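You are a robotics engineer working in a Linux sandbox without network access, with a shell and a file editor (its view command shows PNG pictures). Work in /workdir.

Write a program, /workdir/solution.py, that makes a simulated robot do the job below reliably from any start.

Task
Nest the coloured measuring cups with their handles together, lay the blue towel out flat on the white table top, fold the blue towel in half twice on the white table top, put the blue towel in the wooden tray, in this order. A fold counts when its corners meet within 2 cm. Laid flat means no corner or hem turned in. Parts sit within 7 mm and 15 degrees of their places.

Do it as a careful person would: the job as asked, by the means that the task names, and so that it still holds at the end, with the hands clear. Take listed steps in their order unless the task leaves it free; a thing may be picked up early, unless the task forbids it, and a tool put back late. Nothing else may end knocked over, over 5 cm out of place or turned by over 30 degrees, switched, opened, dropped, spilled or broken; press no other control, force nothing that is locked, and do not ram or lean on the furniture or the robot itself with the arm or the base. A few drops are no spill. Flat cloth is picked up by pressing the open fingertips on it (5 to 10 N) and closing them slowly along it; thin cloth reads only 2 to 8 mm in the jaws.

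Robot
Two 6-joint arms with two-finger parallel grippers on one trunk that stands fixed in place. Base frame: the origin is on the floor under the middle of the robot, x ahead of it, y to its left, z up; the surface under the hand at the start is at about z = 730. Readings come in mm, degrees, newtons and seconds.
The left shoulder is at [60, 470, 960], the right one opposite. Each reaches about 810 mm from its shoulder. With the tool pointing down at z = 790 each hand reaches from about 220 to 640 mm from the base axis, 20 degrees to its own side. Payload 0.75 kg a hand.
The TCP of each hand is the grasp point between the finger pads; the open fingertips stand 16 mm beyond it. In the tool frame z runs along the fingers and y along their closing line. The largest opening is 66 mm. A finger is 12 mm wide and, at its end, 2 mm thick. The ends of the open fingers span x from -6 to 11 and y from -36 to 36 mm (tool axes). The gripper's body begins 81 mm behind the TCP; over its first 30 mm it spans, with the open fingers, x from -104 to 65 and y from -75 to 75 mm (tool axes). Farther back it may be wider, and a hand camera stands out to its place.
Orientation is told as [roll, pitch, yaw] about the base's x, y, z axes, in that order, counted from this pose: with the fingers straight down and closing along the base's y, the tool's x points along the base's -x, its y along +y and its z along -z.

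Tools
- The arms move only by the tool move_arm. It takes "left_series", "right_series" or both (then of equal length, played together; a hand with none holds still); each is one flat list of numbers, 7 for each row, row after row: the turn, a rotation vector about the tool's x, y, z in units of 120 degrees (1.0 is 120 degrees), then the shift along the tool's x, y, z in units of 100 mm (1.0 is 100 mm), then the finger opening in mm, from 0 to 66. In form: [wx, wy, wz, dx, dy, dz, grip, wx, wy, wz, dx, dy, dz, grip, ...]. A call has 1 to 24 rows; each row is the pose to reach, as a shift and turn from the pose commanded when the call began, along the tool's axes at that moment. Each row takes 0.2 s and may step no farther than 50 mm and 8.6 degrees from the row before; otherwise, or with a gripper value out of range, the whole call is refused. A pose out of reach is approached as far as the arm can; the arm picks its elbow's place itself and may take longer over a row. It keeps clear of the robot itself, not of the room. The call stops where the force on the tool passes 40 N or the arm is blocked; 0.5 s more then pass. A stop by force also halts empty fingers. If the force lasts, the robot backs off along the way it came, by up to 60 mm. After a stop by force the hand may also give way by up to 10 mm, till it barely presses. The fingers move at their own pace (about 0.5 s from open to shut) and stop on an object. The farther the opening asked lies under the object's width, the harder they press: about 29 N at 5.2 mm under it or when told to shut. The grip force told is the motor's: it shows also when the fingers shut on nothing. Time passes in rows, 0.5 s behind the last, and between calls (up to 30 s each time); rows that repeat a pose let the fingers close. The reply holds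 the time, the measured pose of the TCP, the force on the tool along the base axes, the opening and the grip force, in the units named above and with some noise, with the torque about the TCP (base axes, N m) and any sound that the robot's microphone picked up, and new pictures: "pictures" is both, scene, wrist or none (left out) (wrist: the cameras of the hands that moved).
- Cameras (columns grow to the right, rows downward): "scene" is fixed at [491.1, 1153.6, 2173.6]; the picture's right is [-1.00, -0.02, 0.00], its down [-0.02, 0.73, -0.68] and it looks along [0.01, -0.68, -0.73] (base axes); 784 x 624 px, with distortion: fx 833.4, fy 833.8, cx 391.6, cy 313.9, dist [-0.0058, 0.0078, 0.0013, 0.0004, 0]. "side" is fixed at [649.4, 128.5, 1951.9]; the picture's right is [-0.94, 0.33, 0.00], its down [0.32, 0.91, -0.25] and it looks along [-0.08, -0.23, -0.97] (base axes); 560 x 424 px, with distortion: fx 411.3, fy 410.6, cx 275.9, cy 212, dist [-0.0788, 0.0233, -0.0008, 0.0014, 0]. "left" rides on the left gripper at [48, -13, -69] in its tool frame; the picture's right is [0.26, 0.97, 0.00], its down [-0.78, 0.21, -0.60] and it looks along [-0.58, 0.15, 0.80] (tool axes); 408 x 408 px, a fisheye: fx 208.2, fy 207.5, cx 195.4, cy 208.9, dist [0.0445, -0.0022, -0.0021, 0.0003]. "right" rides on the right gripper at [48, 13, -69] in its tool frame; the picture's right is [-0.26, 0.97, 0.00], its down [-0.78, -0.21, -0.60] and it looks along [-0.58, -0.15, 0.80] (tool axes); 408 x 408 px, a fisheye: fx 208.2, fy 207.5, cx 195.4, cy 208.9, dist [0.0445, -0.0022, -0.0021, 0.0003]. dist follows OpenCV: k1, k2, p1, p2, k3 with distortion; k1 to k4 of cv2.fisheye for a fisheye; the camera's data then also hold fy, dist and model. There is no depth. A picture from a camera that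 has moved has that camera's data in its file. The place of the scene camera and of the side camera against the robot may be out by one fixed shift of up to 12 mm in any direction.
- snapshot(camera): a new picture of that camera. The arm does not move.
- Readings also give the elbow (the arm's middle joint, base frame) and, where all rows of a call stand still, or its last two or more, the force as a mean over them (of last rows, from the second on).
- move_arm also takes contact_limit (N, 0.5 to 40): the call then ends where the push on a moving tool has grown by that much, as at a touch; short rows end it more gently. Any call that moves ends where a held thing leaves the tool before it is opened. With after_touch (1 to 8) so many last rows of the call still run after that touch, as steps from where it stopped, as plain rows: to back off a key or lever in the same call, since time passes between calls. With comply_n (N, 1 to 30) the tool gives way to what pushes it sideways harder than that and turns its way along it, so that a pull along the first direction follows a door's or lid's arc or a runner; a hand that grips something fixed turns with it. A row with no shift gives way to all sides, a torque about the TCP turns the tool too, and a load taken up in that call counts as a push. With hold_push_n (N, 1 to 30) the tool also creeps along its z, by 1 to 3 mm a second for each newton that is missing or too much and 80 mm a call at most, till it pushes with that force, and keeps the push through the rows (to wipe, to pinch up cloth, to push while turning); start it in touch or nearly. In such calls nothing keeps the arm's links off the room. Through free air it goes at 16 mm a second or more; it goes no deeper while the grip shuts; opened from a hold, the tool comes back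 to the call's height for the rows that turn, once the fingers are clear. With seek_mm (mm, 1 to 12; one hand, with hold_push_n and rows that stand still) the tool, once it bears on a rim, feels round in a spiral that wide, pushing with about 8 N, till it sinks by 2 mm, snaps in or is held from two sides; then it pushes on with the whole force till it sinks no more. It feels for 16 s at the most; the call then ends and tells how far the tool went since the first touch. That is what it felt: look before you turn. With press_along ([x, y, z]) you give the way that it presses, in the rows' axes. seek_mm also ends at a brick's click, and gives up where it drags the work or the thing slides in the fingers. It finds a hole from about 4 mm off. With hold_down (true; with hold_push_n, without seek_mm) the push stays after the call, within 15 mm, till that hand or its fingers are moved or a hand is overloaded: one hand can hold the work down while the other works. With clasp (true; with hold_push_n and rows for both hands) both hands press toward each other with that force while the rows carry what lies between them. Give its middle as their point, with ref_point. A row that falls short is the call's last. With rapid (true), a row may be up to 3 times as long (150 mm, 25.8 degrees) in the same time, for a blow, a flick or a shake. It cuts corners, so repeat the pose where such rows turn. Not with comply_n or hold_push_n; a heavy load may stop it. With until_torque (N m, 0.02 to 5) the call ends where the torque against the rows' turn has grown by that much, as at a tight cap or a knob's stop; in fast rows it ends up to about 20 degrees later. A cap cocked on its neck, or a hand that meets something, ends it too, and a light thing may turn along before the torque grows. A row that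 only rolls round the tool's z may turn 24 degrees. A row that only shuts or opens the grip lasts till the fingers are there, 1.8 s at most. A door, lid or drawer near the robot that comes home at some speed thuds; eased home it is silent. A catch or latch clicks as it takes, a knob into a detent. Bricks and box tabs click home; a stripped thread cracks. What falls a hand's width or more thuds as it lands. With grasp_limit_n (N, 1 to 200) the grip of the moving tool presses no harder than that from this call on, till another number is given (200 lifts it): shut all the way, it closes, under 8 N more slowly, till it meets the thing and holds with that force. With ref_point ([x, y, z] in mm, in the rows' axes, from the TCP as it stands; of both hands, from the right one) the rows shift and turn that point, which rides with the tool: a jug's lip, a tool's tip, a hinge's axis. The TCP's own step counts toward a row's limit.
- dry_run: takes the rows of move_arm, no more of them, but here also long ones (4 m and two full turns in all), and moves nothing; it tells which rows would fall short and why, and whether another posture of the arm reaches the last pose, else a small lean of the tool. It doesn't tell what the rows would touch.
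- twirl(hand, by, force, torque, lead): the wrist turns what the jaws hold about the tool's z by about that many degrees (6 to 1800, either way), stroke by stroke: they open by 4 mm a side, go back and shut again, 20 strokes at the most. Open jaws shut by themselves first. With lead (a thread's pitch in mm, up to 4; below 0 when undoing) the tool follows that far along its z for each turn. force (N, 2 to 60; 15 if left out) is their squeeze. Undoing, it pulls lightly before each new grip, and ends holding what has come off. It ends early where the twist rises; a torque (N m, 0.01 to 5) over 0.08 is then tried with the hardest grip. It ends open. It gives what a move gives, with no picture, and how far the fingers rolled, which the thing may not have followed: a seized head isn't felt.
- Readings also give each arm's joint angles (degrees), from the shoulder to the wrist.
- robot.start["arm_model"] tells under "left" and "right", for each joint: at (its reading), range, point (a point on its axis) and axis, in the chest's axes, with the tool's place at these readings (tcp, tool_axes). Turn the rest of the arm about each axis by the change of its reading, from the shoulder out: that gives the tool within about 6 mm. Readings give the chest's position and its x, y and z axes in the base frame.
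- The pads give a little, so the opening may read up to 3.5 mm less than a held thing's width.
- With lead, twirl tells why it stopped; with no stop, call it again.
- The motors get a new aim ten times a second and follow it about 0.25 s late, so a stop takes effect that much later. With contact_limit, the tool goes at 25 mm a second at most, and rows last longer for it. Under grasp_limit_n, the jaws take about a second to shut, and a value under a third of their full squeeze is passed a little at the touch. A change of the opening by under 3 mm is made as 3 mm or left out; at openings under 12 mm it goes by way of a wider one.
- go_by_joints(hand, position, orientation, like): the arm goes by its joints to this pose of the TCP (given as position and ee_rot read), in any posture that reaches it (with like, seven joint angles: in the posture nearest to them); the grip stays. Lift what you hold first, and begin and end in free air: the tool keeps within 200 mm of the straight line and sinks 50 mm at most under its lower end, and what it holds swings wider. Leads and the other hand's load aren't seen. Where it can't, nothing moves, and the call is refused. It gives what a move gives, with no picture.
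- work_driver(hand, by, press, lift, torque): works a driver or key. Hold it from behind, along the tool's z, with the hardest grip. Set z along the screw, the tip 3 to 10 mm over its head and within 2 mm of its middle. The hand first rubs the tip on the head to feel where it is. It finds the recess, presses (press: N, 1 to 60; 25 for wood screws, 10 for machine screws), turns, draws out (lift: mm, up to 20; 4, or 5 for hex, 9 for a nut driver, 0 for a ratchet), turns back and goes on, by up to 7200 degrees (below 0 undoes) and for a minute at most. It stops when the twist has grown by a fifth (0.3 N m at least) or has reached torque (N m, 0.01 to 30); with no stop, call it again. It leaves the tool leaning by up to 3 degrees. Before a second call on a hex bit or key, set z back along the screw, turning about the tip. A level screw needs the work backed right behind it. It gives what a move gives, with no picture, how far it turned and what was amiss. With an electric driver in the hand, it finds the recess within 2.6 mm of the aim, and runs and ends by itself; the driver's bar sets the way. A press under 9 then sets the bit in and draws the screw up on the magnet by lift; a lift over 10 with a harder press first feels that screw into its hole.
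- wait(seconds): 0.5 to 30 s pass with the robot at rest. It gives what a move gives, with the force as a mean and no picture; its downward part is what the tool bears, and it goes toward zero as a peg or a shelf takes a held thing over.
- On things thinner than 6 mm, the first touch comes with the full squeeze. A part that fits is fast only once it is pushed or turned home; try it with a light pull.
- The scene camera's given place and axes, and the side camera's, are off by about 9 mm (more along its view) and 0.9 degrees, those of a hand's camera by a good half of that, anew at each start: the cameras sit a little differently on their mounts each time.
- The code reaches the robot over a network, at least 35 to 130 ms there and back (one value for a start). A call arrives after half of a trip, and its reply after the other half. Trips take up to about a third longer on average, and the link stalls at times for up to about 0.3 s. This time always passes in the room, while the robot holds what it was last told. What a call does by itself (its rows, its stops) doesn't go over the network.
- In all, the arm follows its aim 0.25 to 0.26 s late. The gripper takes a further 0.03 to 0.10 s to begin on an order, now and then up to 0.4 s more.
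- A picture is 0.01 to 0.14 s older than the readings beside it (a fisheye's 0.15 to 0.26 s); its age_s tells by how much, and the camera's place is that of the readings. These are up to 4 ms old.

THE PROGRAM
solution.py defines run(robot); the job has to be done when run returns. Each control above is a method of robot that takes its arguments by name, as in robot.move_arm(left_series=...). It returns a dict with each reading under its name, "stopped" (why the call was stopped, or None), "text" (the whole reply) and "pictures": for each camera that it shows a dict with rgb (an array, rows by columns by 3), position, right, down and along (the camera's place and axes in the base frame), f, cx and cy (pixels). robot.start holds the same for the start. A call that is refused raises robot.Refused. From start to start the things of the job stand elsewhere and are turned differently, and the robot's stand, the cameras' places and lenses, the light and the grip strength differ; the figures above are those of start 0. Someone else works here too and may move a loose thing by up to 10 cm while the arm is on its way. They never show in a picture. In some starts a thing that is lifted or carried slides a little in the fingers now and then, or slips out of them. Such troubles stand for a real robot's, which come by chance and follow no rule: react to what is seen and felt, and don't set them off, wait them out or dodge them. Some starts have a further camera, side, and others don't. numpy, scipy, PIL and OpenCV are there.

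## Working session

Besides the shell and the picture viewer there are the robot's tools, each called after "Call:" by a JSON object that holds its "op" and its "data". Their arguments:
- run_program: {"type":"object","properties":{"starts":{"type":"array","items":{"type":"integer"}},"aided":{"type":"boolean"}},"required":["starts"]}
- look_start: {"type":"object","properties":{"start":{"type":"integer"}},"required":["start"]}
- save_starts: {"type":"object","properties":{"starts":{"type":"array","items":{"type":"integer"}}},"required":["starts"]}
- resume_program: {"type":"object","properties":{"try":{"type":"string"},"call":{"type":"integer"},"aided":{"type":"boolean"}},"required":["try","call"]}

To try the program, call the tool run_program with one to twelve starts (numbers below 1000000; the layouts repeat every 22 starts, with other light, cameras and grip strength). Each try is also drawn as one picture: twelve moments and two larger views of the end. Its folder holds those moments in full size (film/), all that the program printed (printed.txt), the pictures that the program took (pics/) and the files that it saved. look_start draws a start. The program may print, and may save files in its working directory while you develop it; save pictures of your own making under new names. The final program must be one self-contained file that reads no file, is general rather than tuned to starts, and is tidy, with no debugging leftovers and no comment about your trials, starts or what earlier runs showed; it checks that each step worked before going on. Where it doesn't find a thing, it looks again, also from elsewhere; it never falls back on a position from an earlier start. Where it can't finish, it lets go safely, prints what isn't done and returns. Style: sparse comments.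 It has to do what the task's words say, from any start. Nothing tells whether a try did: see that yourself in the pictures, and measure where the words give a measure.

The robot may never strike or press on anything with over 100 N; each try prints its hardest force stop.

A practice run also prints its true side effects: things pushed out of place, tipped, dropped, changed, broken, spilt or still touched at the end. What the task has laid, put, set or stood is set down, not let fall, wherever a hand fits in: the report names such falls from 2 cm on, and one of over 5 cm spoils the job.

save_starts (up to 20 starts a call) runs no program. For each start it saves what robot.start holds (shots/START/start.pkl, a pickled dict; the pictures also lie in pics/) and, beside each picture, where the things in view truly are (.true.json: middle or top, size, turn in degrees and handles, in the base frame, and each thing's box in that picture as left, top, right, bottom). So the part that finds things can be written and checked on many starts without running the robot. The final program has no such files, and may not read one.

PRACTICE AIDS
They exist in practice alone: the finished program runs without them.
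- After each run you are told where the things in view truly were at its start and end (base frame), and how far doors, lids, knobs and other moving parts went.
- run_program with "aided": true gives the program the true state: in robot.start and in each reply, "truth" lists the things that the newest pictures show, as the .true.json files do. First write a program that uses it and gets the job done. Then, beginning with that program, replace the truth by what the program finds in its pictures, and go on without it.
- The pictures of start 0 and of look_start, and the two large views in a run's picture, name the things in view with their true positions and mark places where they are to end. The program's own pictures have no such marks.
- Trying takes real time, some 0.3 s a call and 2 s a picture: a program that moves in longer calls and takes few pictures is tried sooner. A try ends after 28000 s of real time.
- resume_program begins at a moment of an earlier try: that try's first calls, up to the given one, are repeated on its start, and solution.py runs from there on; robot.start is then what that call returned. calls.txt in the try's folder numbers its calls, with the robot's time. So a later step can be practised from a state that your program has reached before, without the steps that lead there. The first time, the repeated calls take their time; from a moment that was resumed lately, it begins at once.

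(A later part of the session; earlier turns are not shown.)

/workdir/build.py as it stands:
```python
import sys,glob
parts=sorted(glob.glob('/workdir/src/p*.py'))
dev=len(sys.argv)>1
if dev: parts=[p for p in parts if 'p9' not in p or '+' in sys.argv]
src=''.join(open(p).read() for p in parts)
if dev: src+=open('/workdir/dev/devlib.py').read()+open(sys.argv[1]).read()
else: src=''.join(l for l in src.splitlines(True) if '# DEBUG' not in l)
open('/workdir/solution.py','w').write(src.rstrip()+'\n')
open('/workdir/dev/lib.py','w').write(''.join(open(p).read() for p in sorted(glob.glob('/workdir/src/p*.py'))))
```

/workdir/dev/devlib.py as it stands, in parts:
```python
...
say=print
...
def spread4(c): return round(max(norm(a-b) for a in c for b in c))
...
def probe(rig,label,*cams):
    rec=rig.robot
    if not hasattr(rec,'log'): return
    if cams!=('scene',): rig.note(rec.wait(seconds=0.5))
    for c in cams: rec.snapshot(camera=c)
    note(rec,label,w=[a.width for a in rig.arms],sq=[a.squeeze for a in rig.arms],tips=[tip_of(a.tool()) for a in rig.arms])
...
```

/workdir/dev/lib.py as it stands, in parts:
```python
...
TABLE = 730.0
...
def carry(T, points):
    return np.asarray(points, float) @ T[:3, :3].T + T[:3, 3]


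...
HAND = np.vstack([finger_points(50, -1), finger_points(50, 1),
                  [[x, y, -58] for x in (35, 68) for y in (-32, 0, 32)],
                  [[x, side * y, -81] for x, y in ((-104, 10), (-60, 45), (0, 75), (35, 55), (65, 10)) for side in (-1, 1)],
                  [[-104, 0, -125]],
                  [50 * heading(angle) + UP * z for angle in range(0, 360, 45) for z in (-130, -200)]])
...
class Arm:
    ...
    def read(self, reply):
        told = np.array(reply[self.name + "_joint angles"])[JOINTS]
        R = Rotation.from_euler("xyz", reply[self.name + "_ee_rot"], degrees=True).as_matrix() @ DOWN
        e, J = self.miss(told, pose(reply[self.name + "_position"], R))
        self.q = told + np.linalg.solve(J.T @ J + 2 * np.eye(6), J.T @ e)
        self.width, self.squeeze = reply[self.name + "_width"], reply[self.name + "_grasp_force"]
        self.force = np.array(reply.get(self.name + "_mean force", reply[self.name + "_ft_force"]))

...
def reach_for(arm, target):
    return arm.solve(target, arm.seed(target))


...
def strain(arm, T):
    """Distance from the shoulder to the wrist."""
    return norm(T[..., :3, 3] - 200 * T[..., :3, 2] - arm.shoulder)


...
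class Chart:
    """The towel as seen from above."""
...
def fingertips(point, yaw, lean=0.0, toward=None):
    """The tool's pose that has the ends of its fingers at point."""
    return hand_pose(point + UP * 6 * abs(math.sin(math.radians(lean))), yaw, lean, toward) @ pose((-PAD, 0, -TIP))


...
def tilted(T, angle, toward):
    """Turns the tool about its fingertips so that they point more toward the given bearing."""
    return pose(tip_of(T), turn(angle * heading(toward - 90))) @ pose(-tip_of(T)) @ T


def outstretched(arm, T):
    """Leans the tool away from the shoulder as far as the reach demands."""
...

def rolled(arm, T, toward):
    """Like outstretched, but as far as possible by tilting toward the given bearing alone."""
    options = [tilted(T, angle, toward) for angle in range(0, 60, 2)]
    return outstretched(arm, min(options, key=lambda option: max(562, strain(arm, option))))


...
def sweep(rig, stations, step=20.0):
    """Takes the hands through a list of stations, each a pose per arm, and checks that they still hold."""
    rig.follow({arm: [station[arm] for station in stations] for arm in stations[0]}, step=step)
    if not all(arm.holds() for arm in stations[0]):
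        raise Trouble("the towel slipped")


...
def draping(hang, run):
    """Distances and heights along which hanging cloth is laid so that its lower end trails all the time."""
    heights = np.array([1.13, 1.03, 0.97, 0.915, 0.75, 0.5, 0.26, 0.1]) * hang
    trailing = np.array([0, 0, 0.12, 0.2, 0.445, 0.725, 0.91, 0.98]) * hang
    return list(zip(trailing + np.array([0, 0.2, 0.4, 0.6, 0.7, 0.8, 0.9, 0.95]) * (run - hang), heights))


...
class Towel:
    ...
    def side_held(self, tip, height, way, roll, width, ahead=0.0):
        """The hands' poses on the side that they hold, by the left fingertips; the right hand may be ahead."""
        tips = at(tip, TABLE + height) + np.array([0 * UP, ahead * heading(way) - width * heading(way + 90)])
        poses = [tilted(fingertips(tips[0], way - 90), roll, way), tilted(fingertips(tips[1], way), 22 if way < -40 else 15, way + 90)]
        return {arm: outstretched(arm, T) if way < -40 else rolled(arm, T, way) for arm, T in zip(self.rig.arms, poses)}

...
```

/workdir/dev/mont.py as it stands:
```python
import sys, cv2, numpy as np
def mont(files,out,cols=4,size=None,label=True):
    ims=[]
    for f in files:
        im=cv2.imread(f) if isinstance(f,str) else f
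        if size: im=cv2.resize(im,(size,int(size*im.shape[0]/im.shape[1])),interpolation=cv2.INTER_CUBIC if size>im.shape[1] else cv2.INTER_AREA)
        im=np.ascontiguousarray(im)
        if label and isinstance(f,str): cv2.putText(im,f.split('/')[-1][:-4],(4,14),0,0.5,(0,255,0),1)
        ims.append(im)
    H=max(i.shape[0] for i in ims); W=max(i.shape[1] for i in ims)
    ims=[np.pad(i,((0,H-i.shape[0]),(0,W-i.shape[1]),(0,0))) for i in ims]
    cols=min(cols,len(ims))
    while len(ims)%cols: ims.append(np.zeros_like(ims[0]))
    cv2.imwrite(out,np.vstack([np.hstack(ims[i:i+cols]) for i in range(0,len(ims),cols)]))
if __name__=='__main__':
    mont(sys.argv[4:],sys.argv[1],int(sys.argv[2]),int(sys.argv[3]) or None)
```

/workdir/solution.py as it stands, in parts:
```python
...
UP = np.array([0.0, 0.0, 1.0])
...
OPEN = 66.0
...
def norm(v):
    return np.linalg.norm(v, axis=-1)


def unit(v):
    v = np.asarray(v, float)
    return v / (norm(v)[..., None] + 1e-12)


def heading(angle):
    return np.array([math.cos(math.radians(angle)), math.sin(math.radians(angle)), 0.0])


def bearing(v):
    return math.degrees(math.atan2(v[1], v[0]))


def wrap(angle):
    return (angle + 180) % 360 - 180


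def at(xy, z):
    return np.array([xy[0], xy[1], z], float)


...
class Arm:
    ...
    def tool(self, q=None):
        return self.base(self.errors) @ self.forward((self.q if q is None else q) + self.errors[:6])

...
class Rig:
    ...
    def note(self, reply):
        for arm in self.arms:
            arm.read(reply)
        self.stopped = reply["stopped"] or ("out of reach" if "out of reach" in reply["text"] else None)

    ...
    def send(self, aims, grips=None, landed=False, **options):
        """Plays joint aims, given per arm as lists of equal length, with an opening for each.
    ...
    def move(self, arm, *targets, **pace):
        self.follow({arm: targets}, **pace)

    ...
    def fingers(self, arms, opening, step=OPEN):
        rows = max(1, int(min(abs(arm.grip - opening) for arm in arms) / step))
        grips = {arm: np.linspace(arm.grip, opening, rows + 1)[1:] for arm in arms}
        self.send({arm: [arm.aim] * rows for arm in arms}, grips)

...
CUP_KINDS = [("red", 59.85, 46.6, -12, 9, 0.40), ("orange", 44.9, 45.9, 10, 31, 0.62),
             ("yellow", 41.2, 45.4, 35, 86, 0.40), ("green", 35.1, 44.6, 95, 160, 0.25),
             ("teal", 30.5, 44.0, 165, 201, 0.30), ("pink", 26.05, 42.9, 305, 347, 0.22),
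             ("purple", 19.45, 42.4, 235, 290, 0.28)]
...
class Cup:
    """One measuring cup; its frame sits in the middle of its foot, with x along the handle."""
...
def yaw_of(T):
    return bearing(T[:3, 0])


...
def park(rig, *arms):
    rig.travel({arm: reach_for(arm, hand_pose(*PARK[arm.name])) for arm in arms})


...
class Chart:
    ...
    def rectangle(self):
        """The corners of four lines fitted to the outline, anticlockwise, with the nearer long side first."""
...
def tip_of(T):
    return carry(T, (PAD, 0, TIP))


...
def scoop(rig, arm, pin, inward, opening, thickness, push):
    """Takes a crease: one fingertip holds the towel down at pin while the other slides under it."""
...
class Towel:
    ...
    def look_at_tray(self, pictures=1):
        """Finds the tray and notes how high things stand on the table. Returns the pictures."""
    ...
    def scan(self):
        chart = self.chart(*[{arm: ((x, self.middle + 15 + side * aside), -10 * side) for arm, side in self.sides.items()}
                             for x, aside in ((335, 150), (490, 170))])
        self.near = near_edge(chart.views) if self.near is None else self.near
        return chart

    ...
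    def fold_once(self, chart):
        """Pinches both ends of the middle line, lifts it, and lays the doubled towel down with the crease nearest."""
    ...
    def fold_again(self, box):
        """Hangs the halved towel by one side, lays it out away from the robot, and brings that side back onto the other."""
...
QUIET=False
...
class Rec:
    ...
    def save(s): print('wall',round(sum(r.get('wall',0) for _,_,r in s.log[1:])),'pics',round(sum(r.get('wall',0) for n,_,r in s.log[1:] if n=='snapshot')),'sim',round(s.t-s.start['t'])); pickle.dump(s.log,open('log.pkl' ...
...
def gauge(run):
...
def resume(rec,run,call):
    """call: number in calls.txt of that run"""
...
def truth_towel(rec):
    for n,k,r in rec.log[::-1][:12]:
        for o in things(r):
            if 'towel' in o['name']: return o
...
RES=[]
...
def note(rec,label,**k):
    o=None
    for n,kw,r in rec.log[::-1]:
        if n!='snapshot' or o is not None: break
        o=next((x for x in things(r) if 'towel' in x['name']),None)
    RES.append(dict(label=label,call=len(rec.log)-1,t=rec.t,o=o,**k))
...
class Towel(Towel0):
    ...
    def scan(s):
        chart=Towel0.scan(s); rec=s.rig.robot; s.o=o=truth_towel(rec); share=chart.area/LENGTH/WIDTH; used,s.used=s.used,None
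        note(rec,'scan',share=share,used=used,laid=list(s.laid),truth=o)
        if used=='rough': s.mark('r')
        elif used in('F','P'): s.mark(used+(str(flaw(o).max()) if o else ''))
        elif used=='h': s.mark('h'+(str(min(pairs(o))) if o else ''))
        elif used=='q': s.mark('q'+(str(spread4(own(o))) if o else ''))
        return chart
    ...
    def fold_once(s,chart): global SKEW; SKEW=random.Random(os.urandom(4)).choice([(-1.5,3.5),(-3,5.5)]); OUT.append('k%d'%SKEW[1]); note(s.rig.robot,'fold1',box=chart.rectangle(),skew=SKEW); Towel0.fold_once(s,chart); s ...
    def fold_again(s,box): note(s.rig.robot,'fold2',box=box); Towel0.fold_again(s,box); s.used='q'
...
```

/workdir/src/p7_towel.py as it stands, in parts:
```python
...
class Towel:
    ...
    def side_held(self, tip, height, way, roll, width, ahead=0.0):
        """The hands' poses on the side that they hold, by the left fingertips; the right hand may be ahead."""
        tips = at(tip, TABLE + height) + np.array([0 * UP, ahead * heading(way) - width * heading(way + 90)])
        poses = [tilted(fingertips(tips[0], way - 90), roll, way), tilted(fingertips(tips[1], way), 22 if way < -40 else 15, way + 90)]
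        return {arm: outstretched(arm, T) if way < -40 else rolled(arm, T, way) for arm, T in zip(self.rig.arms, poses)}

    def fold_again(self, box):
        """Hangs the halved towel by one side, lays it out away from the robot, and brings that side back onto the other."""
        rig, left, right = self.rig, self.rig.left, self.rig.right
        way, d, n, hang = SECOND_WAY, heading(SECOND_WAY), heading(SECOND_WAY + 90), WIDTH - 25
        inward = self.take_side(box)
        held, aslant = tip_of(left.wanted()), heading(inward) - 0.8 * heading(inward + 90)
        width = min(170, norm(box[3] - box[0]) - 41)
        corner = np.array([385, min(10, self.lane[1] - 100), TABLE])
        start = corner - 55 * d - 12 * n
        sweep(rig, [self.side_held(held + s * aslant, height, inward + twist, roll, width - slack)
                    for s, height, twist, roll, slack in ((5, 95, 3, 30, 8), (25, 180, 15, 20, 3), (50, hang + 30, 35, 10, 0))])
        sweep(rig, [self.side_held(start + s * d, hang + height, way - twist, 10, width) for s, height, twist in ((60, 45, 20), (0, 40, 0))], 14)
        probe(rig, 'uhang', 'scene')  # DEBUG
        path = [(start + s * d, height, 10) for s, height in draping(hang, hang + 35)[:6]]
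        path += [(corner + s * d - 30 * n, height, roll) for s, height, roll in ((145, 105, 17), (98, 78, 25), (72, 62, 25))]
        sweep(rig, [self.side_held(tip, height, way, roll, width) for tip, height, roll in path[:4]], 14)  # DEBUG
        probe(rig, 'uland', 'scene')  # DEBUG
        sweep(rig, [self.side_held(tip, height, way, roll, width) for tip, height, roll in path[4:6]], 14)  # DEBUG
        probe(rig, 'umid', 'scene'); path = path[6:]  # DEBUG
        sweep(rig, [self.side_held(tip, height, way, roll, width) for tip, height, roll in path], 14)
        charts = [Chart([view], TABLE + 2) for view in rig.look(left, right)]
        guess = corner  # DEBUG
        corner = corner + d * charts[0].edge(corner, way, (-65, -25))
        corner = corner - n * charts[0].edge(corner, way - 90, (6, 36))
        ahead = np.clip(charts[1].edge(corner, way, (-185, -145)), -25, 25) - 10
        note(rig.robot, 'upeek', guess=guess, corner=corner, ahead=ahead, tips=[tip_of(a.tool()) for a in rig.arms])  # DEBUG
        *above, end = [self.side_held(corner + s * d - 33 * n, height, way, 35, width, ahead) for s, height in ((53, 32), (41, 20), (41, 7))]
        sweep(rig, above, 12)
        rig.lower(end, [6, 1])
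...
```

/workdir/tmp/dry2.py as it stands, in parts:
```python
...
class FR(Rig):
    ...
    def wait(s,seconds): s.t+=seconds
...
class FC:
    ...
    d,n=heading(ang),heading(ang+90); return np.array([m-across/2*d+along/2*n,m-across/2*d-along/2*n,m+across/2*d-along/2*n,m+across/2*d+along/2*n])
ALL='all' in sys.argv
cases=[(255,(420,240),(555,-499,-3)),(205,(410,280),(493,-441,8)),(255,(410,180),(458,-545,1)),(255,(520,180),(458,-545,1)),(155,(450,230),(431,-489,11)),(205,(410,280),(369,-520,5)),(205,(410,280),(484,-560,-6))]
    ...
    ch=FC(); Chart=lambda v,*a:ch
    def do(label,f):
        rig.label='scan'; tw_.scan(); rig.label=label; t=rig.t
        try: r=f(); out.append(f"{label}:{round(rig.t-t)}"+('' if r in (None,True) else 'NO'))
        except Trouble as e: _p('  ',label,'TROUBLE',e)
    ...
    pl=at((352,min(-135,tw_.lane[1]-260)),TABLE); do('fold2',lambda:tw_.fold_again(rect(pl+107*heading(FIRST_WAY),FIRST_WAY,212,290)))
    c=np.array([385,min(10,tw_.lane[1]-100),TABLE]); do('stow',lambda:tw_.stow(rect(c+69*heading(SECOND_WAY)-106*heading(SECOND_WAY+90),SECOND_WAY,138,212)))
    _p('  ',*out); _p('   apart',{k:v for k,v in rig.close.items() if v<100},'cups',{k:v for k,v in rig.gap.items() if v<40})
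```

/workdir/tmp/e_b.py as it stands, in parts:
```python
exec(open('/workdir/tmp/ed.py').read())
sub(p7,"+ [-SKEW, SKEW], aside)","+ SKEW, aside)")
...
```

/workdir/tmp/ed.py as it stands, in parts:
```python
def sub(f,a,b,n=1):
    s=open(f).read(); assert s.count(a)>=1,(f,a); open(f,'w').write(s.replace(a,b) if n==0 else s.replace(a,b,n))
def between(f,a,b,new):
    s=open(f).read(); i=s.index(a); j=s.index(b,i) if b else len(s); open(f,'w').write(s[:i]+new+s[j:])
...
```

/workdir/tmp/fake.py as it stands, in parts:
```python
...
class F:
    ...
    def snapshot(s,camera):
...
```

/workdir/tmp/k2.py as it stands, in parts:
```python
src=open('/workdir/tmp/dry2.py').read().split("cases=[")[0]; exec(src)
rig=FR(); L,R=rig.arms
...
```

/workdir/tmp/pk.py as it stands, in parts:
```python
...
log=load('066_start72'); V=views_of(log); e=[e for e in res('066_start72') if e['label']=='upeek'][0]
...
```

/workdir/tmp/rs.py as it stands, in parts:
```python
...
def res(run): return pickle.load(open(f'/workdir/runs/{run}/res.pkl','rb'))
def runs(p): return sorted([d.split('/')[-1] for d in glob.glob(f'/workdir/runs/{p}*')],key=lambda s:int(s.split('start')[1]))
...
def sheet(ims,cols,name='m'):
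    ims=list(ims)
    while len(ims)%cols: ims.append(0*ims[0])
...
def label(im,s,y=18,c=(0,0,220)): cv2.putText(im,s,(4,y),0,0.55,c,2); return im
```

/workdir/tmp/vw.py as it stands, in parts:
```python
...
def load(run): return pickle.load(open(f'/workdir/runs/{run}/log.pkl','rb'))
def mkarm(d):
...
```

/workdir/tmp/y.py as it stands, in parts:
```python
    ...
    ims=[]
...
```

```bash
cd /workdir; for s in 77 78 79 80 81 83 84 85 86 88; do echo -n "$s: "; grep -a '^##' runs/074_start$s/dbg.txt | awk '{printf "%s@%s(%s) ",$2,$4,$3}'; echo; done; cat tmp/q/1[345]*; python3 tmp/y.py 074_start79 074_start80 074_start83 074_start88 074_start81 074_start84 cols=6 size=300 only='zzz' 2>/dev/null; cat tmp/rs.py; cat > tmp/cu.py <<'E'
exec(open('/workdir/tmp/rs.py').read())
ims=[]
for r in runs(sys.argv[1]):
    try: R=res(r); log=load(r)
    except Exception: continue
    for e in R:
        if e['label']=='closeup':
            n,k,x=log[e['call']]; p=x['pictures'][k['camera']]; o=e['o']
            ims.append(label(np.ascontiguousarray(p['rgb'][40:340,50:350,::-1]),f"{r[9:]} {'T' if e['intray'] else 'q'} {e['yaw']} {o and spread4(np.array(o['own_corners']))}"))
sheet(ims,6)
E
python3 tmp/cu.py 074_
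```

```text
77: N384/1@384(286) t@436(314) t@498(346) t@546(375) r@652(447) r@706(482) r@753(513) r@799(539) F13@847(568) P6@871(584) h34@915(609) t@949(625) t@1008(655) r@1114(724) F8@1158(751) P8@1183(767) h61@1229(792) t@1263(808) t@1312(836) !_stopped:_st@1386(887) t@1431(914) 
78: N361/0@361(256) !nch_missed_t@403(280) t@452(309) t@500(337) t@550(366) t@645(426) t@704(456) r@815(530) r@862(559) r@908(589) F16@953(616) P12@977(632) h49@1032(670) t@1067(687) t@1117(716) t@1174(746) t@1225(775) t@1281(804) t@1332(833) t@1394(861) t@1451(891) 
79: N418/1@418(312) t@476(344) r@578(413) t@611(429) r@699(489) F3@742(517) P6@767(533) h8@808(557) q22@882(607) s36+@960(658) t@1016(688) t@1066(717) r@1167(786) r@1208(813) F5@1249(840) P6@1274(856) h21@1315(880) t@1351(897) t@1409(927) 
80: N407/2@407(299) t@462(330) t@523(360) r@624(431) F8@669(459) P7@693(475) h21@735(499) q30@812(549) s63+@878(589) t@945(628) !_stopped:_st@993(657) t@1034(681) t@1129(740) t@1181(769) t@1234(797) t@1320(852) r@1412(911) 
81: N445/1@445(297) t@500(329) t@554(357) r@671(424) r@717(451) r@758(476) r@800(501) F5@846(528) P6@871(544) h6@917(568) !_stopped:_st@982(606) s60+@1063(660) 
83: N378/1@378(275) t@432(306) t@491(337) t@541(366) !_stopped:_st@576(389) t@629(418) t@685(447) t@788(506) r@873(563) F6@919(592) P5@944(608) h6@987(633) q24@1066(683) s42+@1147(734) 
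84: N402/0@402(295) t@462(327) t@522(357) t@574(387) t@630(417) t@688(448) t@740(477) r@848(547) r@888(573) F34@936(600) P9@961(616) h60@1004(640) q31@1082(690) s47+@1161(740) 
85: N531/1@531(362) t@590(394) t@649(424) t@709(454) r@815(525) r@859(553) F7@905(582) P7@931(598) h5@979(625) !crease_did_n@996(632) !crease_did_n@1020(649) !crease_did_n@1042(666) t@1088(693) !nch_missed_t@1128(714) t@1174(741) t@1226(769) t@1317(827) t@1369(858) 
86: N409/1@409(312) t@465(344) t@515(372) t@566(401) t@617(430) r@712(499) t@751(516) r@840(575) !nch_missed_t@864(583) !nch_missed_t@894(603) F8@945(641) P7@969(657) h39@1011(682) t@1044(699) !_stopped:_st@1084(723) t@1136(749) r@1222(808) F9@1266(835) P7@1290(851) h43@1329(875) t@1362(892) t@1411(920) 
88: N378/2@378(290) t@433(321) r@529(390) r@568(415) F53@612(442) r@652(468) F8@701(499) P5@726(515) h10@769(539) q18@844(589) s39-@907(629) t@967(663) t@1020(692) t@1074(721) r@1163(778) F5@1209(807) P6@1233(823) h7@1280(847) q49@1357(897) t@1408(926) 
FOLDS[0].trailing=8; FOLDS[0].place=(350,-135)
T.finish1(); T.spine(inset=20); T.underlay(); T.udrape(); T.uclose2(); T.uopen(); T.ab('quarter')
T.take(1); p,i=T.pin,T.inward; d=heading(i); hang=215-28+5
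T.go('h60',(p,12,i),(p+10*d,60,i)); T.go('h120',(p+35*d,120,i)); T.go('hang',(p+70*d,180,i),(p+90*d,hang+45,i))
c,f=T.traypose(); f+=180; D=heading(f); e=c-(107-28)*D
T.go('over',((p+e+hang*D)/2,hang+55,(i+f)/2),(e+(hang+10)*D,hang+55,f))
T.go('land',*[(e+(hang+10-x)*D,h+6,f) for x,h in draping(hang,hang+10)],(e,16,f)); T.free(f)
FOLDS[0].trailing=8; FOLDS[0].place=(350,-135)
T.take(2,depth=32,opening=52,most=20); c,f=T.traypose(); T.drag(c-12*heading(f+90),f+90,146); T.free(f+90)
# 055_start72 427
T.reopen(); box=T.scan().rectangle(); c=T.ab('flat'); inw=bearing(unit(box[1]-box[2])+unit(box[3]-box[2])); say(box[2],inw)
T.iron(R,box[2],inw,depth=50)
rig.move(R,shifted(R.wanted(),UP*40))
for off in (11,30):
    c=T.ab('c'); a=at(c[3],TABLE) if c[3][2]<736 else box[2]; u,v=heading(inw-45),heading(inw+45)
    P=T.pinch_pose(R,[(a+off*u+28*v,inw-45)],0,(0,180)); T.pinch({R:P}); T.shot('held%d'%off,'right'); T.ab('held')
    rig.lower({R:P},[20,10,3]); T.withdraw([R]); T.shot('rel%d'%off,'right'); T.ab('released %d'%off)
    T.iron(R,a,inw,depth=58); rig.move(R,shifted(R.wanted(),UP*40))
exec(open('/workdir/tmp/vw.py').read())
import glob
def res(run): return pickle.load(open(f'/workdir/runs/{run}/res.pkl','rb'))
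def runs(p): return sorted([d.split('/')[-1] for d in glob.glob(f'/workdir/runs/{p}*')],key=lambda s:int(s.split('start')[1]))
def pic(log,call,cam):
    for j in range(call,call-4,-1):
        n,k,r=log[j]
        if n=='snapshot' and k['camera']==cam: return r['pictures'][cam]
def crop(p,centre,half,size):
    v=View(p); u=v.project(np.array(centre,float)); u=u.round().astype(int); im=np.pad(v.rgb,((200,200),(200,200),(0,0)))[u[1]+200-half:u[1]+200+half,u[0]+200-half:u[0]+200+half,::-1]
    return np.ascontiguousarray(cv2.resize(im,(size,size),interpolation=cv2.INTER_CUBIC))
def sheet(ims,cols,name='m'):
    ims=list(ims)
    while len(ims)%cols: ims.append(0*ims[0])
    cv2.imwrite(f'/workdir/tmp/{name}.png',np.vstack([np.hstack(ims[i:i+cols]) for i in range(0,len(ims),cols)]))
def label(im,s,y=18,c=(0,0,220)): cv2.putText(im,s,(4,y),0,0.55,c,2); return im
```

View /workdir/tmp/m.png

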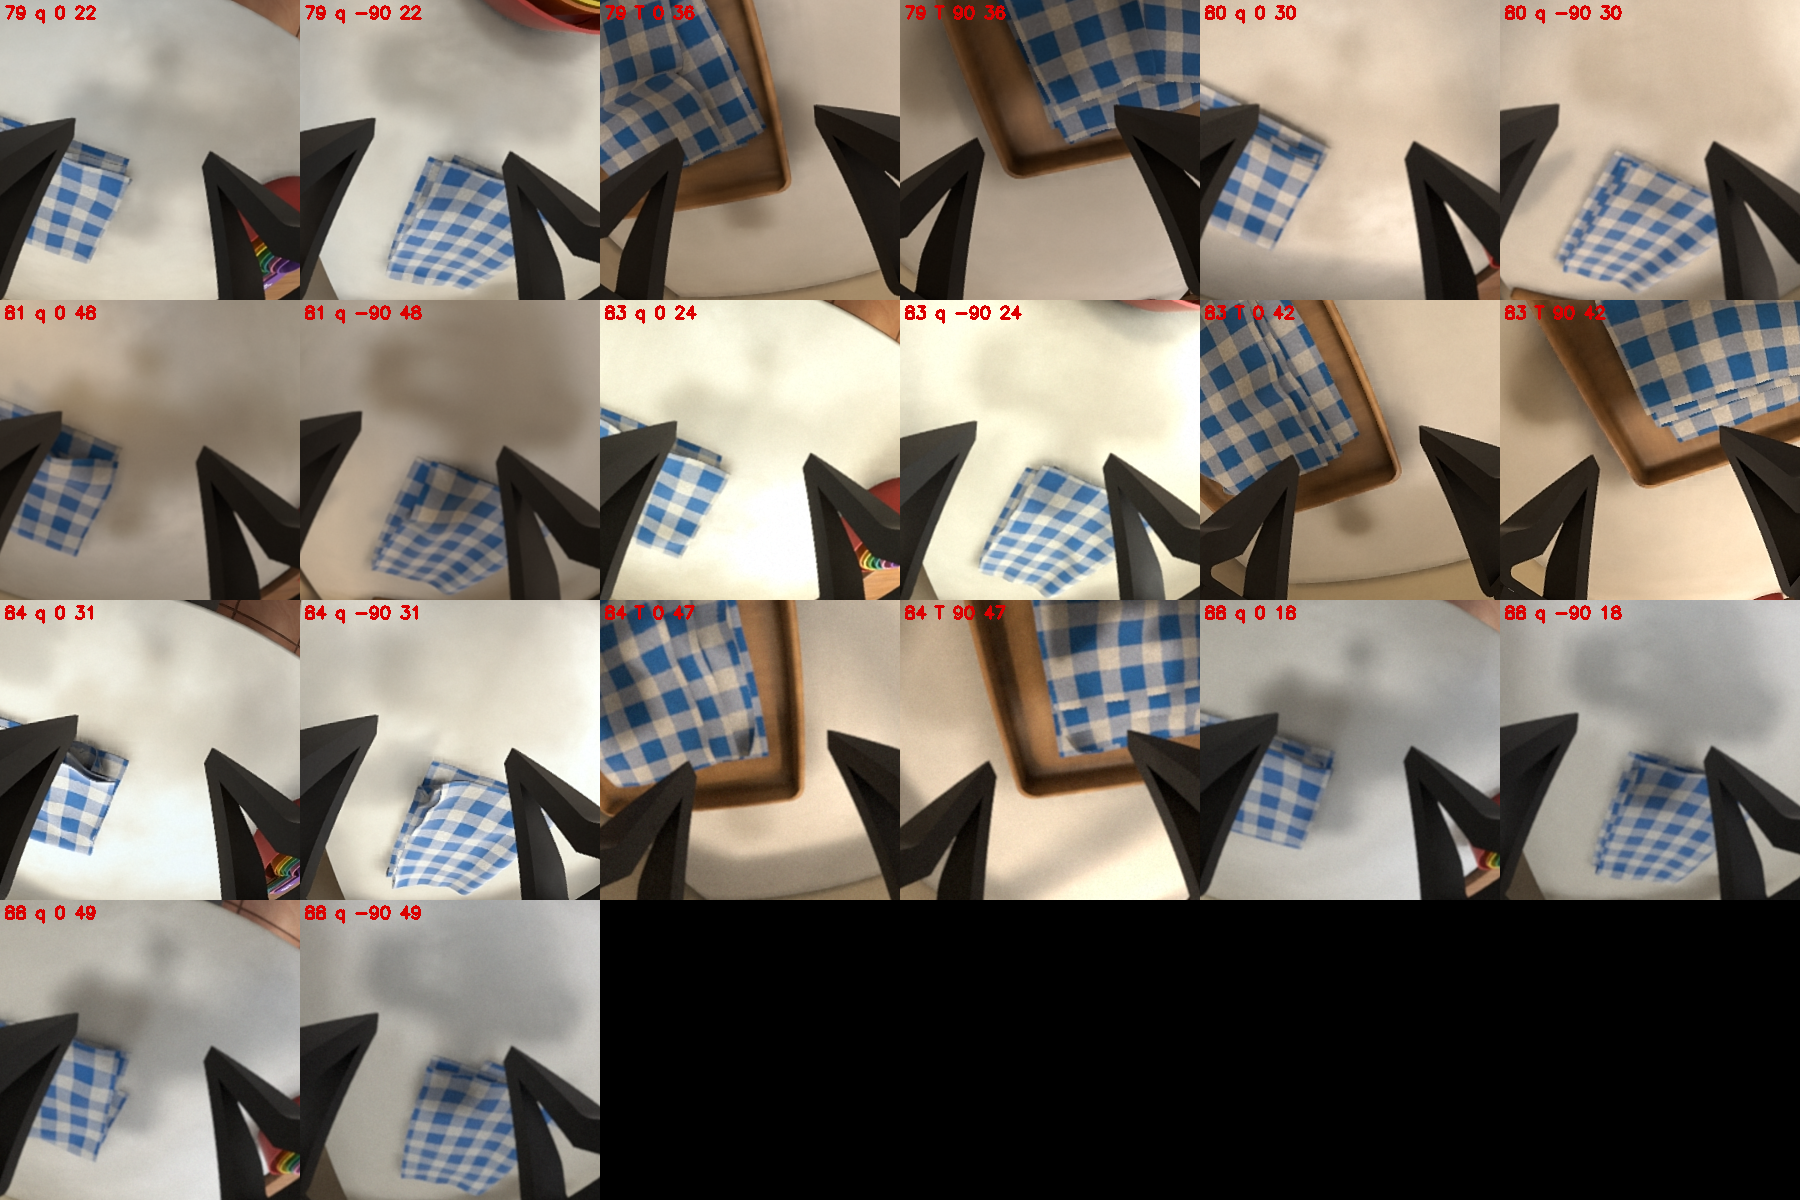

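```bash
cd /workdir; cp -r src src_074; cat > tmp/e.py <<'E'
exec(open('/workdir/tmp/ed.py').read())
between(p7,"        corner = np.array([385, min(10","        charts = [Chart([view], TABLE + 2)",'''        corner = np.array([335, min(45, self.lane[1] - 95), TABLE])
        start = corner - 68 * d - 25 * n
        sweep(rig, [self.side_held(held + s * aslant, height, inward + twist, roll, width - slack)
                    for s, height, twist, roll, slack in ((5, 95, 3, 30, 8), (25, 180, 15, 20, 3), (50, hang + 30, 35, 10, 0))])
        sweep(rig, [self.side_held(start + s * d, hang + height, way - twist, 10, width) for s, height, twist in ((90, 45, 20), (0, 40, 0))], 14)
        probe(rig, 'uhang', 'scene')  # DEBUG
        # Drawing it out low stretches both layers alike.
        path = [(start + s * d, height, 10) for s, height in draping(hang, hang + 42)[:7] + [(hang + 55, 38)]]
        path += [(corner + s * d - 30 * n, height, roll) for s, height, roll in ((212, 72, 10), (145, 105, 17), (98, 78, 25), (72, 62, 25))]
        sweep(rig, [self.side_held(tip, height, way, roll, width) for tip, height, roll in path[:4]], 14)  # DEBUG
        probe(rig, 'uland', 'scene')  # DEBUG
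        sweep(rig, [self.side_held(tip, height, way, roll, width) for tip, height, roll in path[4:8]], 14)  # DEBUG
        probe(rig, 'umid', 'scene'); path = path[8:]  # DEBUG
        sweep(rig, [self.side_held(tip, height, way, roll, width) for tip, height, roll in path], 14)
''')
sub('/workdir/tmp/dry2.py',"c=np.array([385,min(10,tw_.lane[1]-100),TABLE])","c=np.array([335,min(45,tw_.lane[1]-95),TABLE])")
E
cat tmp/ed.py; python3 tmp/e.py; grep -n "charts = " -B3 -A2 src/p7_towel.py; python3 build.py dev/e3.py +; time python3 tmp/dry2.py 2>&1 | cut -c1-220
```

```text
def sub(f,a,b,n=1):
    s=open(f).read(); assert s.count(a)>=1,(f,a); open(f,'w').write(s.replace(a,b) if n==0 else s.replace(a,b,n))
def between(f,a,b,new):
    s=open(f).read(); i=s.index(a); j=s.index(b,i) if b else len(s); open(f,'w').write(s[:i]+new+s[j:])
p1,p2,p3,p4,p5,p6,p7=['/workdir/src/'+n+'.py' for n in 'p1_geom p2_arm p3_sight p4_cups p5_cloth p6_hands p7_towel'.split()]
532-        sweep(rig, [self.side_held(tip, height, way, roll, width) for tip, height, roll in path[4:8]], 14)  # DEBUG
533-        probe(rig, 'umid', 'scene'); path = path[8:]  # DEBUG
534-        sweep(rig, [self.side_held(tip, height, way, roll, width) for tip, height, roll in path], 14)
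535:        charts = [Chart([view], TABLE + 2) for view in rig.look(left, right)]
536-        guess = corner  # DEBUG
537-        corner = corner + d * charts[0].edge(corner, way, (-65, -25))
== 255 (420, 240) (555, -499, -3) mid -98.0 site (array([440., -75., 730.]), 0)
     ! near left tip [355. 126. 742.] wrist [461. 125. 929.] q [ 40.  53.  70.  22.  79. -54.] step 7 touch True
   fold2 TROUBLE the left hand cannot reach [566. -50. 756.]
   rough1:34 rough2:34 near:34 far:32 views:10 pat:16 fold1:30 stow:36
   apart {'scan': 35, 'fold1': 33, 'fold2': 10} cups {'rough1': 25, 'near': 7, 'far': 34}
== 205 (410, 280) (493, -441, 8) mid -55.0 site (array([430., -65., 730.]), 0)
   fold2 TROUBLE the left hand cannot reach [566. -50. 756.]
   rough1:34 rough2:31 near:34 far:32 views:10 pat:13 fold1:31 stow:33
   apart {'scan': 35, 'fold1': 26, 'fold2': 10} cups {'rough1': 32, 'near': 19}
== 255 (410, 180) (458, -545, 1) mid -130.0 site (array([ 440., -110.,  730.]), -4)
     ! near left tip [372.  94. 746.] wrist [473.  91. 936.] q [ 42.  59.  57.  21.  84. -54.] step 8 touch True
     ! fold1 left tip [ 314. -104.  731.] wrist [190. -98. 906.] q [ 76.  68.  43. -37.  61.  94.] step 0 touch False
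     ! fold1 left tip [ 314. -104.  731.] wrist [190. -98. 906.] q [ 76.  68.  43. -37.  61.  94.] step 0 touch False
   fold2 TROUBLE the left hand cannot reach [566. -68. 757.]
   rough1:34 rough2:34 near:34 far:35 views:10 pat:16 fold1:30 stow:36
   apart {'scan': 29, 'fold1': 37, 'fold2': 9} cups {'rough1': 13, 'rough2': 36, 'near': 6, 'far': 38, 'fold2': 35}
== 255 (520, 180) (458, -545, 1) mid -130.0 site (array([ 460., -115.,  730.]), -12)
     ! near left tip [422.  97. 747.] wrist [491. 108. 950.] q [ 39.  58.  56.  17.  77. -66.] step 5 touch True
   fold2 TROUBLE the left hand cannot reach [566. -68. 757.]
   rough1:32 rough2:34 near:33 far:0NO views:10 pat:16 fold1:30 stow:36
   apart {'scan': 29, 'fold1': 37, 'fold2': 9} cups {'rough1': 7, 'rough2': 13, 'near': 8, 'views': 23, 'fold2': 7}
== 155 (450, 230) (431, -489, 11) mid -89.0 site (array([420., -75., 730.]), -4)
   fold2 TROUBLE the left hand cannot reach [566. -50. 756.]
   rough1:34 rough2:31 near:34 far:32 views:10 pat:16 fold1:30 stow:34
   apart {'scan': 35, 'fold1': 26, 'fold2': 10} cups {'rough1': 9, 'rough2': 37, 'near': 8, 'far': 16, 'views': 33, 'pat': 19}
== 205 (410, 280) (369, -520, 5) mid -87.0 site (array([420., -75., 730.]), -4)
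   fold2 TROUBLE the left hand cannot reach [566. -50. 756.]
   rough1:34 rough2:34 near:34 far:32 views:10 pat:16 fold1:30 stow:35
   apart {'scan': 35, 'fold1': 26, 'fold2': 10} cups {'near': 28}
== 205 (410, 280) (484, -560, -6) mid -90.0 site (array([420., -75., 730.]), -4)
   fold2 TROUBLE the left hand cannot reach [566. -50. 756.]
   rough1:34 rough2:34 near:34 far:32 views:10 pat:16 fold1:30 stow:38
   apart {'scan': 35, 'fold1': 27, 'fold2': 10} cups {'near': 28}
real	0m33.095s
user	0m32.689s
sys	0m0.587s
```

```bash
cd /workdir; cat > tmp/k.py <<'E'
exec(open('/workdir/tmp/vw.py').read())
log=load('025_start0'); L,R=[mkarm(a) for a in copy.deepcopy(log[-1][2]['arms'])]; L.offset=np.zeros(3); R.offset=np.zeros(3)
say(L.limits.tolist())
for way in (-15,-5,5):
  for tip in ((520,-20,38),(550,-20,38),(580,-20,38),(520,-50,38),(550,-50,38),(580,-50,38),(550,-50,70),(580,10,38),(600,10,38)):
    out=[]
    for f in (rolled,lambda a,T,w:outstretched(a,T)):
        T=f(L,tilted(fingertips(np.array(tip)+[0,0,730.],way-90),10,way),way); q=reach_for(L,T)
        out.append((round(strain(L,T)),round(math.degrees(math.acos(-T[2,2]))),None if q is None else q.round().astype(int).tolist(),round(carry(T,HAND)[:,2].min()-730)))
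    say(way,tip,*out)
E
python3 tmp/k.py; grep -n "def strain" -A22 src/*.py | cut -c1-170
```

```text
[[-175.0, 175.0], [-104.0, 70.0], [2.0, 178.0], [-175.0, 175.0], [-105.0, 126.0], [-175.0, 175.0]]
-15 (520, -20, 38) (562, 40, [54, 59, 56, -38, 37, -21], 20) (559, 33, [48, 57, 58, -9, 32, -44], 22)
-15 (550, -20, 38) (561, 50, [53, 62, 57, -57, 32, -5], 16) (561, 39, [46, 59, 57, -12, 25, -43], 19)
-15 (580, -20, 38) (561, 66, [52, 67, 57, -94, 33, 28], 6) (562, 47, [44, 61, 56, -19, 15, -37], 16)
-15 (520, -50, 38) (561, 56, [58, 64, 57, -70, 35, 10], 15) (558, 41, [50, 59, 58, -15, 22, -36], 19)
-15 (550, -50, 38) (799, 150, None, -172) (563, 47, [48, 61, 56, -21, 16, -32], 17)
-15 (580, -50, 38) (819, 152, None, -174) (563, 57, [46, 64, 56, -61, 6, 7], 14)
-15 (550, -50, 70) (563, 68, [57, 65, 56, -90, 37, 25], 35) (561, 47, [48, 57, 57, -18, 19, -35], 49)
-15 (580, 10, 38) (560, 48, [48, 61, 57, -52, 29, -12], 17) (562, 39, [43, 59, 56, -10, 24, -48], 19)
-15 (600, 10, 38) (560, 56, [48, 63, 57, -72, 27, 5], 15) (561, 45, [41, 60, 57, -15, 17, -44], 17)
-5 (520, -20, 38) (561, 54, [58, 63, 57, -65, 43, 11], 15) (557, 34, [49, 57, 59, -13, 30, -30], 22)
-5 (550, -20, 38) (771, 143, None, -161) (559, 40, [47, 59, 58, -17, 24, -28], 19)
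-5 (580, -20, 38) (792, 144, None, -164) (560, 48, [45, 61, 57, -28, 14, -18], 17)
-5 (520, -50, 38) (768, 139, None, -156) (562, 40, [50, 59, 56, -17, 25, -24], 20)
-5 (550, -50, 38) (788, 141, None, -159) (561, 48, [49, 61, 57, -28, 15, -15], 17)
-5 (580, -50, 38) (808, 143, None, -161) (562, 58, [47, 64, 56, -75, 7, 31], 14)
-5 (550, -50, 70) (774, 141, None, -127) (560, 48, [49, 57, 58, -24, 18, -19], 49)
-5 (580, 10, 38) (562, 64, [53, 66, 56, -84, 41, 24], 10) (559, 40, [43, 59, 58, -16, 23, -33], 19)
-5 (600, 10, 38) (791, 147, None, -168) (559, 46, [42, 60, 58, -23, 16, -26], 17)
5 (520, -20, 38) (731, 132, None, -141) (562, 33, [49, 57, 57, -14, 33, -19], 23)
5 (550, -20, 38) (751, 134, None, -144) (558, 41, [47, 59, 58, -21, 23, -14], 20)
5 (580, -20, 38) (779, 135, None, -147) (559, 49, [45, 61, 58, -35, 14, -1], 18)
5 (520, -50, 38) (747, 131, None, -137) (561, 41, [51, 59, 57, -21, 24, -10], 21)
5 (550, -50, 38) (768, 132, None, -141) (560, 49, [49, 61, 57, -34, 15, 2], 18)
5 (580, -50, 38) (795, 133, None, -144) (562, 59, [47, 65, 56, -83, 8, 49], 16)
5 (550, -50, 70) (761, 132, None, -108) (559, 49, [49, 57, 58, -30, 18, -3], 50)
5 (580, 10, 38) (764, 137, None, -151) (558, 41, [44, 59, 58, -20, 22, -18], 20)
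5 (600, 10, 38) (779, 138, None, -152) (562, 45, [42, 61, 56, -24, 19, -15], 18)
src/p4_cups.py:34:def strain(arm, T):
src/p4_cups.py-35-    """Distance from the shoulder to the wrist."""
src/p4_cups.py-36-    return norm(T[..., :3, 3] - 200 * T[..., :3, 2] - arm.shoulder)
src/p4_cups.py-37-
src/p4_cups.py-38-
src/p4_cups.py-39-class Pinch:
src/p4_cups.py-40-    """A way to hold a cup by its wall: where on the rim, with the cup on which side, and how much the hand leans."""
src/p4_cups.py-41-
src/p4_cups.py-42-    def __init__(self, cup, azimuth, side, lean):
src/p4_cups.py-43-        self.lean, self.spot = lean, (azimuth, side)
src/p4_cups.py-44-        self.handle_hidden = abs(side * (azimuth - 180) + 70)
src/p4_cups.py-45-        wall = heading(azimuth) * (cup.radius - WALL / 2) + UP * (cup.height - BITE)
src/p4_cups.py-46-        self.hand = hand_pose(wall, azimuth + 90 * side, lean) @ pose((-PAD, 0, -TIP))
src/p4_cups.py-47-        self.outer_finger = heading(azimuth) * (cup.radius + 10)
src/p4_cups.py-48-        back, inward = -heading(azimuth + 90 * side), -heading(azimuth)
src/p4_cups.py-49-        self.peek = back * 5 + inward * cup.radius / 2 + UP * 100
src/p4_cups.py-50-        self.aside = back * 15 + inward * (cup.radius + 42) + UP * 80
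src/p4_cups.py-51-
src/p4_cups.py-52-    def over(self, T):
src/p4_cups.py-53-        return T @ shifted(self.hand, self.peek)
src/p4_cups.py-54-
src/p4_cups.py-55-    def beside(self, T):
src/p4_cups.py-56-        return T @ shifted(self.hand, self.aside)
```

```bash
cd /workdir; cat > tmp/e.py <<'E'
exec(open('/workdir/tmp/ed.py').read())
sub(p6,"def rolled(arm, T, toward):","def rolled(arm, T, toward, most=60):")
sub(p6,"for angle in range(0, 60, 2)]","for angle in range(0, most, 2)]")
sub(p7,"else rolled(arm, T, way) for arm, T in zip(self.rig.arms, poses)}","else rolled(arm, T, way, 26) for arm, T in zip(self.rig.arms, poses)}")
sub(p7,"[(hang + 55, 38)]]","[(hang + 52, 42)]]")
sub(p7,"start = corner - 68 * d - 25 * n","start = corner - 68 * d - 20 * n")
sub('/workdir/tmp/dry2.py',"    def do(label,f):\n","    def do(label,f):\n        if ONLY and label not in ONLY: return\n")
sub('/workdir/tmp/dry2.py',"ALL='all' in sys.argv","ALL='all' in sys.argv; ONLY=[a for a in sys.argv[1:] if a!='all']")
E
python3 tmp/e.py; python3 build.py dev/e3.py +; time python3 tmp/dry2.py fold2 stow 2>&1 | cut -c1-220
```

```text
== 255 (420, 240) (555, -499, -3) mid -98.0 site (array([440., -75., 730.]), 0)
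   fold2:71 stow:36
   apart {'scan': 56, 'fold2': 10} cups {}
== 205 (410, 280) (493, -441, 8) mid -55.0 site (array([430., -65., 730.]), 0)
   fold2:71 stow:33
   apart {'scan': 55, 'fold2': 10} cups {}
== 255 (410, 180) (458, -545, 1) mid -130.0 site (array([ 440., -110.,  730.]), -4)
     ! fold2 left tip [355.  -1. 976.] wrist [ 298.   20. 1181.] q [ 61.  31.  60.  -8.  75. -38.] step 18 touch False
     ! fold2 left tip [565. -65. 814.] wrist [393.  24. 905.] q [ 52.  61.  58. -93.  21.  39.] step 16 touch False
   fold2:70 stow:36
   apart {'scan': 56, 'fold2': 9} cups {'fold2': 35}
== 255 (520, 180) (458, -545, 1) mid -130.0 site (array([ 460., -115.,  730.]), -12)
     ! fold2 left tip [355.  -1. 976.] wrist [ 298.   20. 1181.] q [ 61.  31.  60.  -8.  75. -38.] step 18 touch False
     ! fold2 left tip [565. -65. 814.] wrist [393.  24. 905.] q [ 52.  61.  58. -93.  21.  39.] step 16 touch False
   fold2:70 stow:36
   apart {'scan': 56, 'fold2': 9} cups {'fold2': 7}
== 155 (450, 230) (431, -489, 11) mid -89.0 site (array([420., -75., 730.]), -4)
   fold2:71 stow:34
   apart {'scan': 56, 'fold2': 10} cups {}
== 205 (410, 280) (369, -520, 5) mid -87.0 site (array([420., -75., 730.]), -4)
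   fold2:71 stow:35
   apart {'scan': 56, 'fold2': 10} cups {}
== 205 (410, 280) (484, -560, -6) mid -90.0 site (array([420., -75., 730.]), -4)
   fold2:71 stow:38
   apart {'scan': 56, 'fold2': 10} cups {}
real	0m13.162s
user	0m12.868s
sys	0m0.488s
```

```bash
cd /workdir; cp dev/ybase.py dev/ybase_72.py; cat > dev/ybase.py <<'E'
import os,glob,traceback
ROOT='074_start79'
def pop():
    for f in sorted(glob.glob('/workdir/tmp/q/*.todo')):
        try: os.rename(f,f[:-5]+'.done'); return open(f[:-5]+'.done').read()
        except OSError: pass
class Lab(Towel):
    def setup(s,rec):
        s.rec=rec; s.G=gauge(ROOT); R=pickle.load(open(f'/workdir/runs/{ROOT}/res.pkl','rb')); s.near=255
        s.cups[:]=[Cup(*k) for k in CUP_KINDS]
        for c,d in zip(s.cups,pickle.load(open(f'/workdir/runs/{ROOT}/state.pkl','rb'))['cups']): c.__dict__.update(d)
        s.tray=[e for e in R if e['label']=='stowed'][0]['tray']
        global find_tray,bring; f,b,l=find_tray,bring,s.rig.look; find_tray=lambda v:s.tray; bring=lambda *a:None; s.rig.look=lambda *a:[None]; g=s.rig.right.grip
        s.look_at_tray(); find_tray,bring=f,b; del s.rig.look; s.rig.right.grip=g
        i=[k for k,e in enumerate(R) if e['label']=='fold1'][0]; p=carry(s.G,[e for e in R[:i] if e['label']=='scan'][-1]['truth']['own_corners'])
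        o=np.argsort(-p[:,1]); top=sorted(o[:2],key=lambda k:p[k,0]); bot=sorted(o[2:],key=lambda k:p[k,0]); s.order=[top[1],bot[1],bot[0],top[0]]
    def corners(s):
        s.rec.snapshot(camera='scene'); return carry(s.G,truth_towel(s.rec)['own_corners'])[s.order]
    def tell(s,name,way=-15,*cams):
        if cams: s.rig.note(s.rec.wait(seconds=0.5))
        for c in cams: s.rec.snapshot(camera=c)
        q=s.corners(); d,n=heading(way),heading(way+90); note(s.rec,name,tips=[tip_of(a.tool()) for a in s.rig.arms],w=[a.width for a in s.rig.arms])
        say(name.ljust(8),s.rec.base+len(s.rec.log)-1,str(spread4(q)).rjust(3),np.c_[(q-q[0])@d,(q-q[0])@n,q[:,2]-730].round().astype(int).tolist(),'at',q[0,:2].round(),[a.width for a in s.rig.arms],'top',truth_towel(s.rec)['top_z']); return q
    def half(s,name):
        q=s.corners(); a=unit(at(q[2]+q[3]-q[0]-q[1],0)); n=np.cross(a,UP); note(s.rec,name,tips=[0])
        say(name.ljust(8),s.rec.base+len(s.rec.log)-1,'held',np.round([(q[3]-q[2])@v for v in(a,n)]),'trail',np.round([(q[0]-q[1])@v for v in(a,n)]),'z',(q[:,2]-730).round(),'at',q[:,:2].round().tolist()); return q
    def probes(s):
        for e in RES:
            if e['label'] in('bite','uhang','uland','umid','upeek','uclosed') and (e['o'] or e['label']!='upeek'):
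                q=carry(s.G,e['o']['own_corners'])[s.order]; d,n=heading(-15),heading(75)
                say(' ',e['label'].ljust(8),e['call']+s.rec.base,np.c_[(q-q[0])@d,(q-q[0])@n,q[:,2]-730].round().astype(int).tolist(),'at',q[0,:2].round(),'held',norm(q[2:]-e['tips'][0]).round(),e.get('w',''),e['corner'][:2].round() if 'corner' in e else '')
    def squeeze(s,force,opening=0):
        R=s.rig.right; s.rig.send({R:[R.aim]*3},{R:[opening]*3},landed=True,grasp_limit_n=force)
    def take(s,box,depth=48,opening=OPEN,thick=3,push=8):
        park(s.rig,s.rig.left)
        sides=[(box[k]+box[k+1],bearing(box[k+1]-box[k])-90) for k in(0,2)]; ends,s.first=max(sides,key=lambda side:heading(side[1])@heading(-50))
        s.pin=ends/2-depth*heading(s.first); s.depth=depth
        s.lean=scoop(s.rig,s.rig.right,s.pin,s.first+180,opening,thick,push); s.tell('taken',s.first,'right')
    def drag(s,span=42,height=65,roll=20,marks=(1,10,22,30,36,41)):
        rig,arm,pin,first,lean=s.rig,s.rig.right,s.pin,s.first,s.lean; last=wrap(yaw_of(s.tray))-90; back=71-s.depth
        a,b=pin-(span+back)*heading(first),at(s.tray[:2,3],TABLE)-6*heading(last); t=np.linspace(0,1,40)[:,None]
        curve=(1-t)**3*a+3*t*(1-t)**2*(a+70*heading(first))+3*t**2*(1-t)*(b-170*heading(last))+t**3*b
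        held=lambda point,h,way,roll=roll:rolled(arm,tilted(fingertips(at(point,TABLE+h),way+90,lean),roll,way+180),way+180)
        ways=unit(np.gradient(curve,axis=0)); path=[held(pin,12,first)]+[held(p+span*w,height,bearing(w)) for p,w in zip(curve,ways)]
        landing=[held(b+(span+x)*heading(last),h,last,r) for x,h,r in((back-12,40,17),(back,16,14),(back+8,26,14),(back+18,50,7),(back+20,105,0))]
        k=0
        for m in marks:
            sweep(rig,[{arm:T} for T in path[k:m+1]],15); k=m+1; s.tell('drag%d'%m,bearing(ways[min(39,max(0,m-5))]),*(['right'] if m in(1,22) else []))
        sweep(rig,[{arm:T} for T in path[k:]+landing[:2]],15); s.tell('landed',last,'right'); rig.fingers([arm],20); rig.move(arm,*landing[2:],step=10); s.tell('free',last,'right')
def run(robot):
    global QUIET; QUIET=True
    code=pop(); RUN,CALL=code.split()[1],int(code.split()[2]); rec=Rec(robot); rig=resume(rec,RUN,CALL); T=Lab(rig,[]); T.setup(rec); t0=time.time()
    try: exec(code,dict(globals(),T=T,rig=rig,rec=rec,L=rig.left,R=rig.right,GL=globals()))
    except Exception as e: say(traceback.format_exc()[-500:])
    finally: rec.save(); pickle.dump(RES,open('res.pkl','wb')); say('clock',round(t0)%10000,round(time.time())%10000)
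E
cat > tmp/q/20.todo <<'E'
# 074_start79 533
GL['SKEW']=(0,0); ch=T.scan(); T.fold_once(ch); ch=T.scan(); T.half('half'); say(ch.rectangle()[:,:2].round().tolist())
try: T.fold_again(ch.rectangle())
finally: T.probes()
ch=T.scan(); T.tell('quarter'); box=ch.rectangle(); say(box[:,:2].round().tolist())
T.take(box); T.squeeze(200); T.tell('hard',T.first,'right'); T.drag()
E
python3 build.py dev/ybase.py; sed -n 530,536p runs/074_start79/calls.txt | cut -c1-150; python3 - <<'E'
exec(open('/workdir/solution.py').read())
class Rb: start={'t':0}; Refused=Exception
rec=Rec(Rb()); rig=resume(rec,'074_start79',533); T=Lab(rig,[]); T.setup(rec); say(T.lane,T.middle,T.order,T.tray[:2,3],[a.grip for a in rig.arms])
E
```

```text
530 766.0 s move_arm
531 767.0 s wait
532 767.0 s snapshot
533 767.1 s snapshot
534 772.4 s move_arm
535 773.4 s move_arm
536 774.4 s wait
(np.float64(-400.0), np.float64(116.0)) -130.0 [np.int64(3), np.int64(2), np.int64(1), np.int64(0)] [ 454. -552.] [66.0, 66.0]
```

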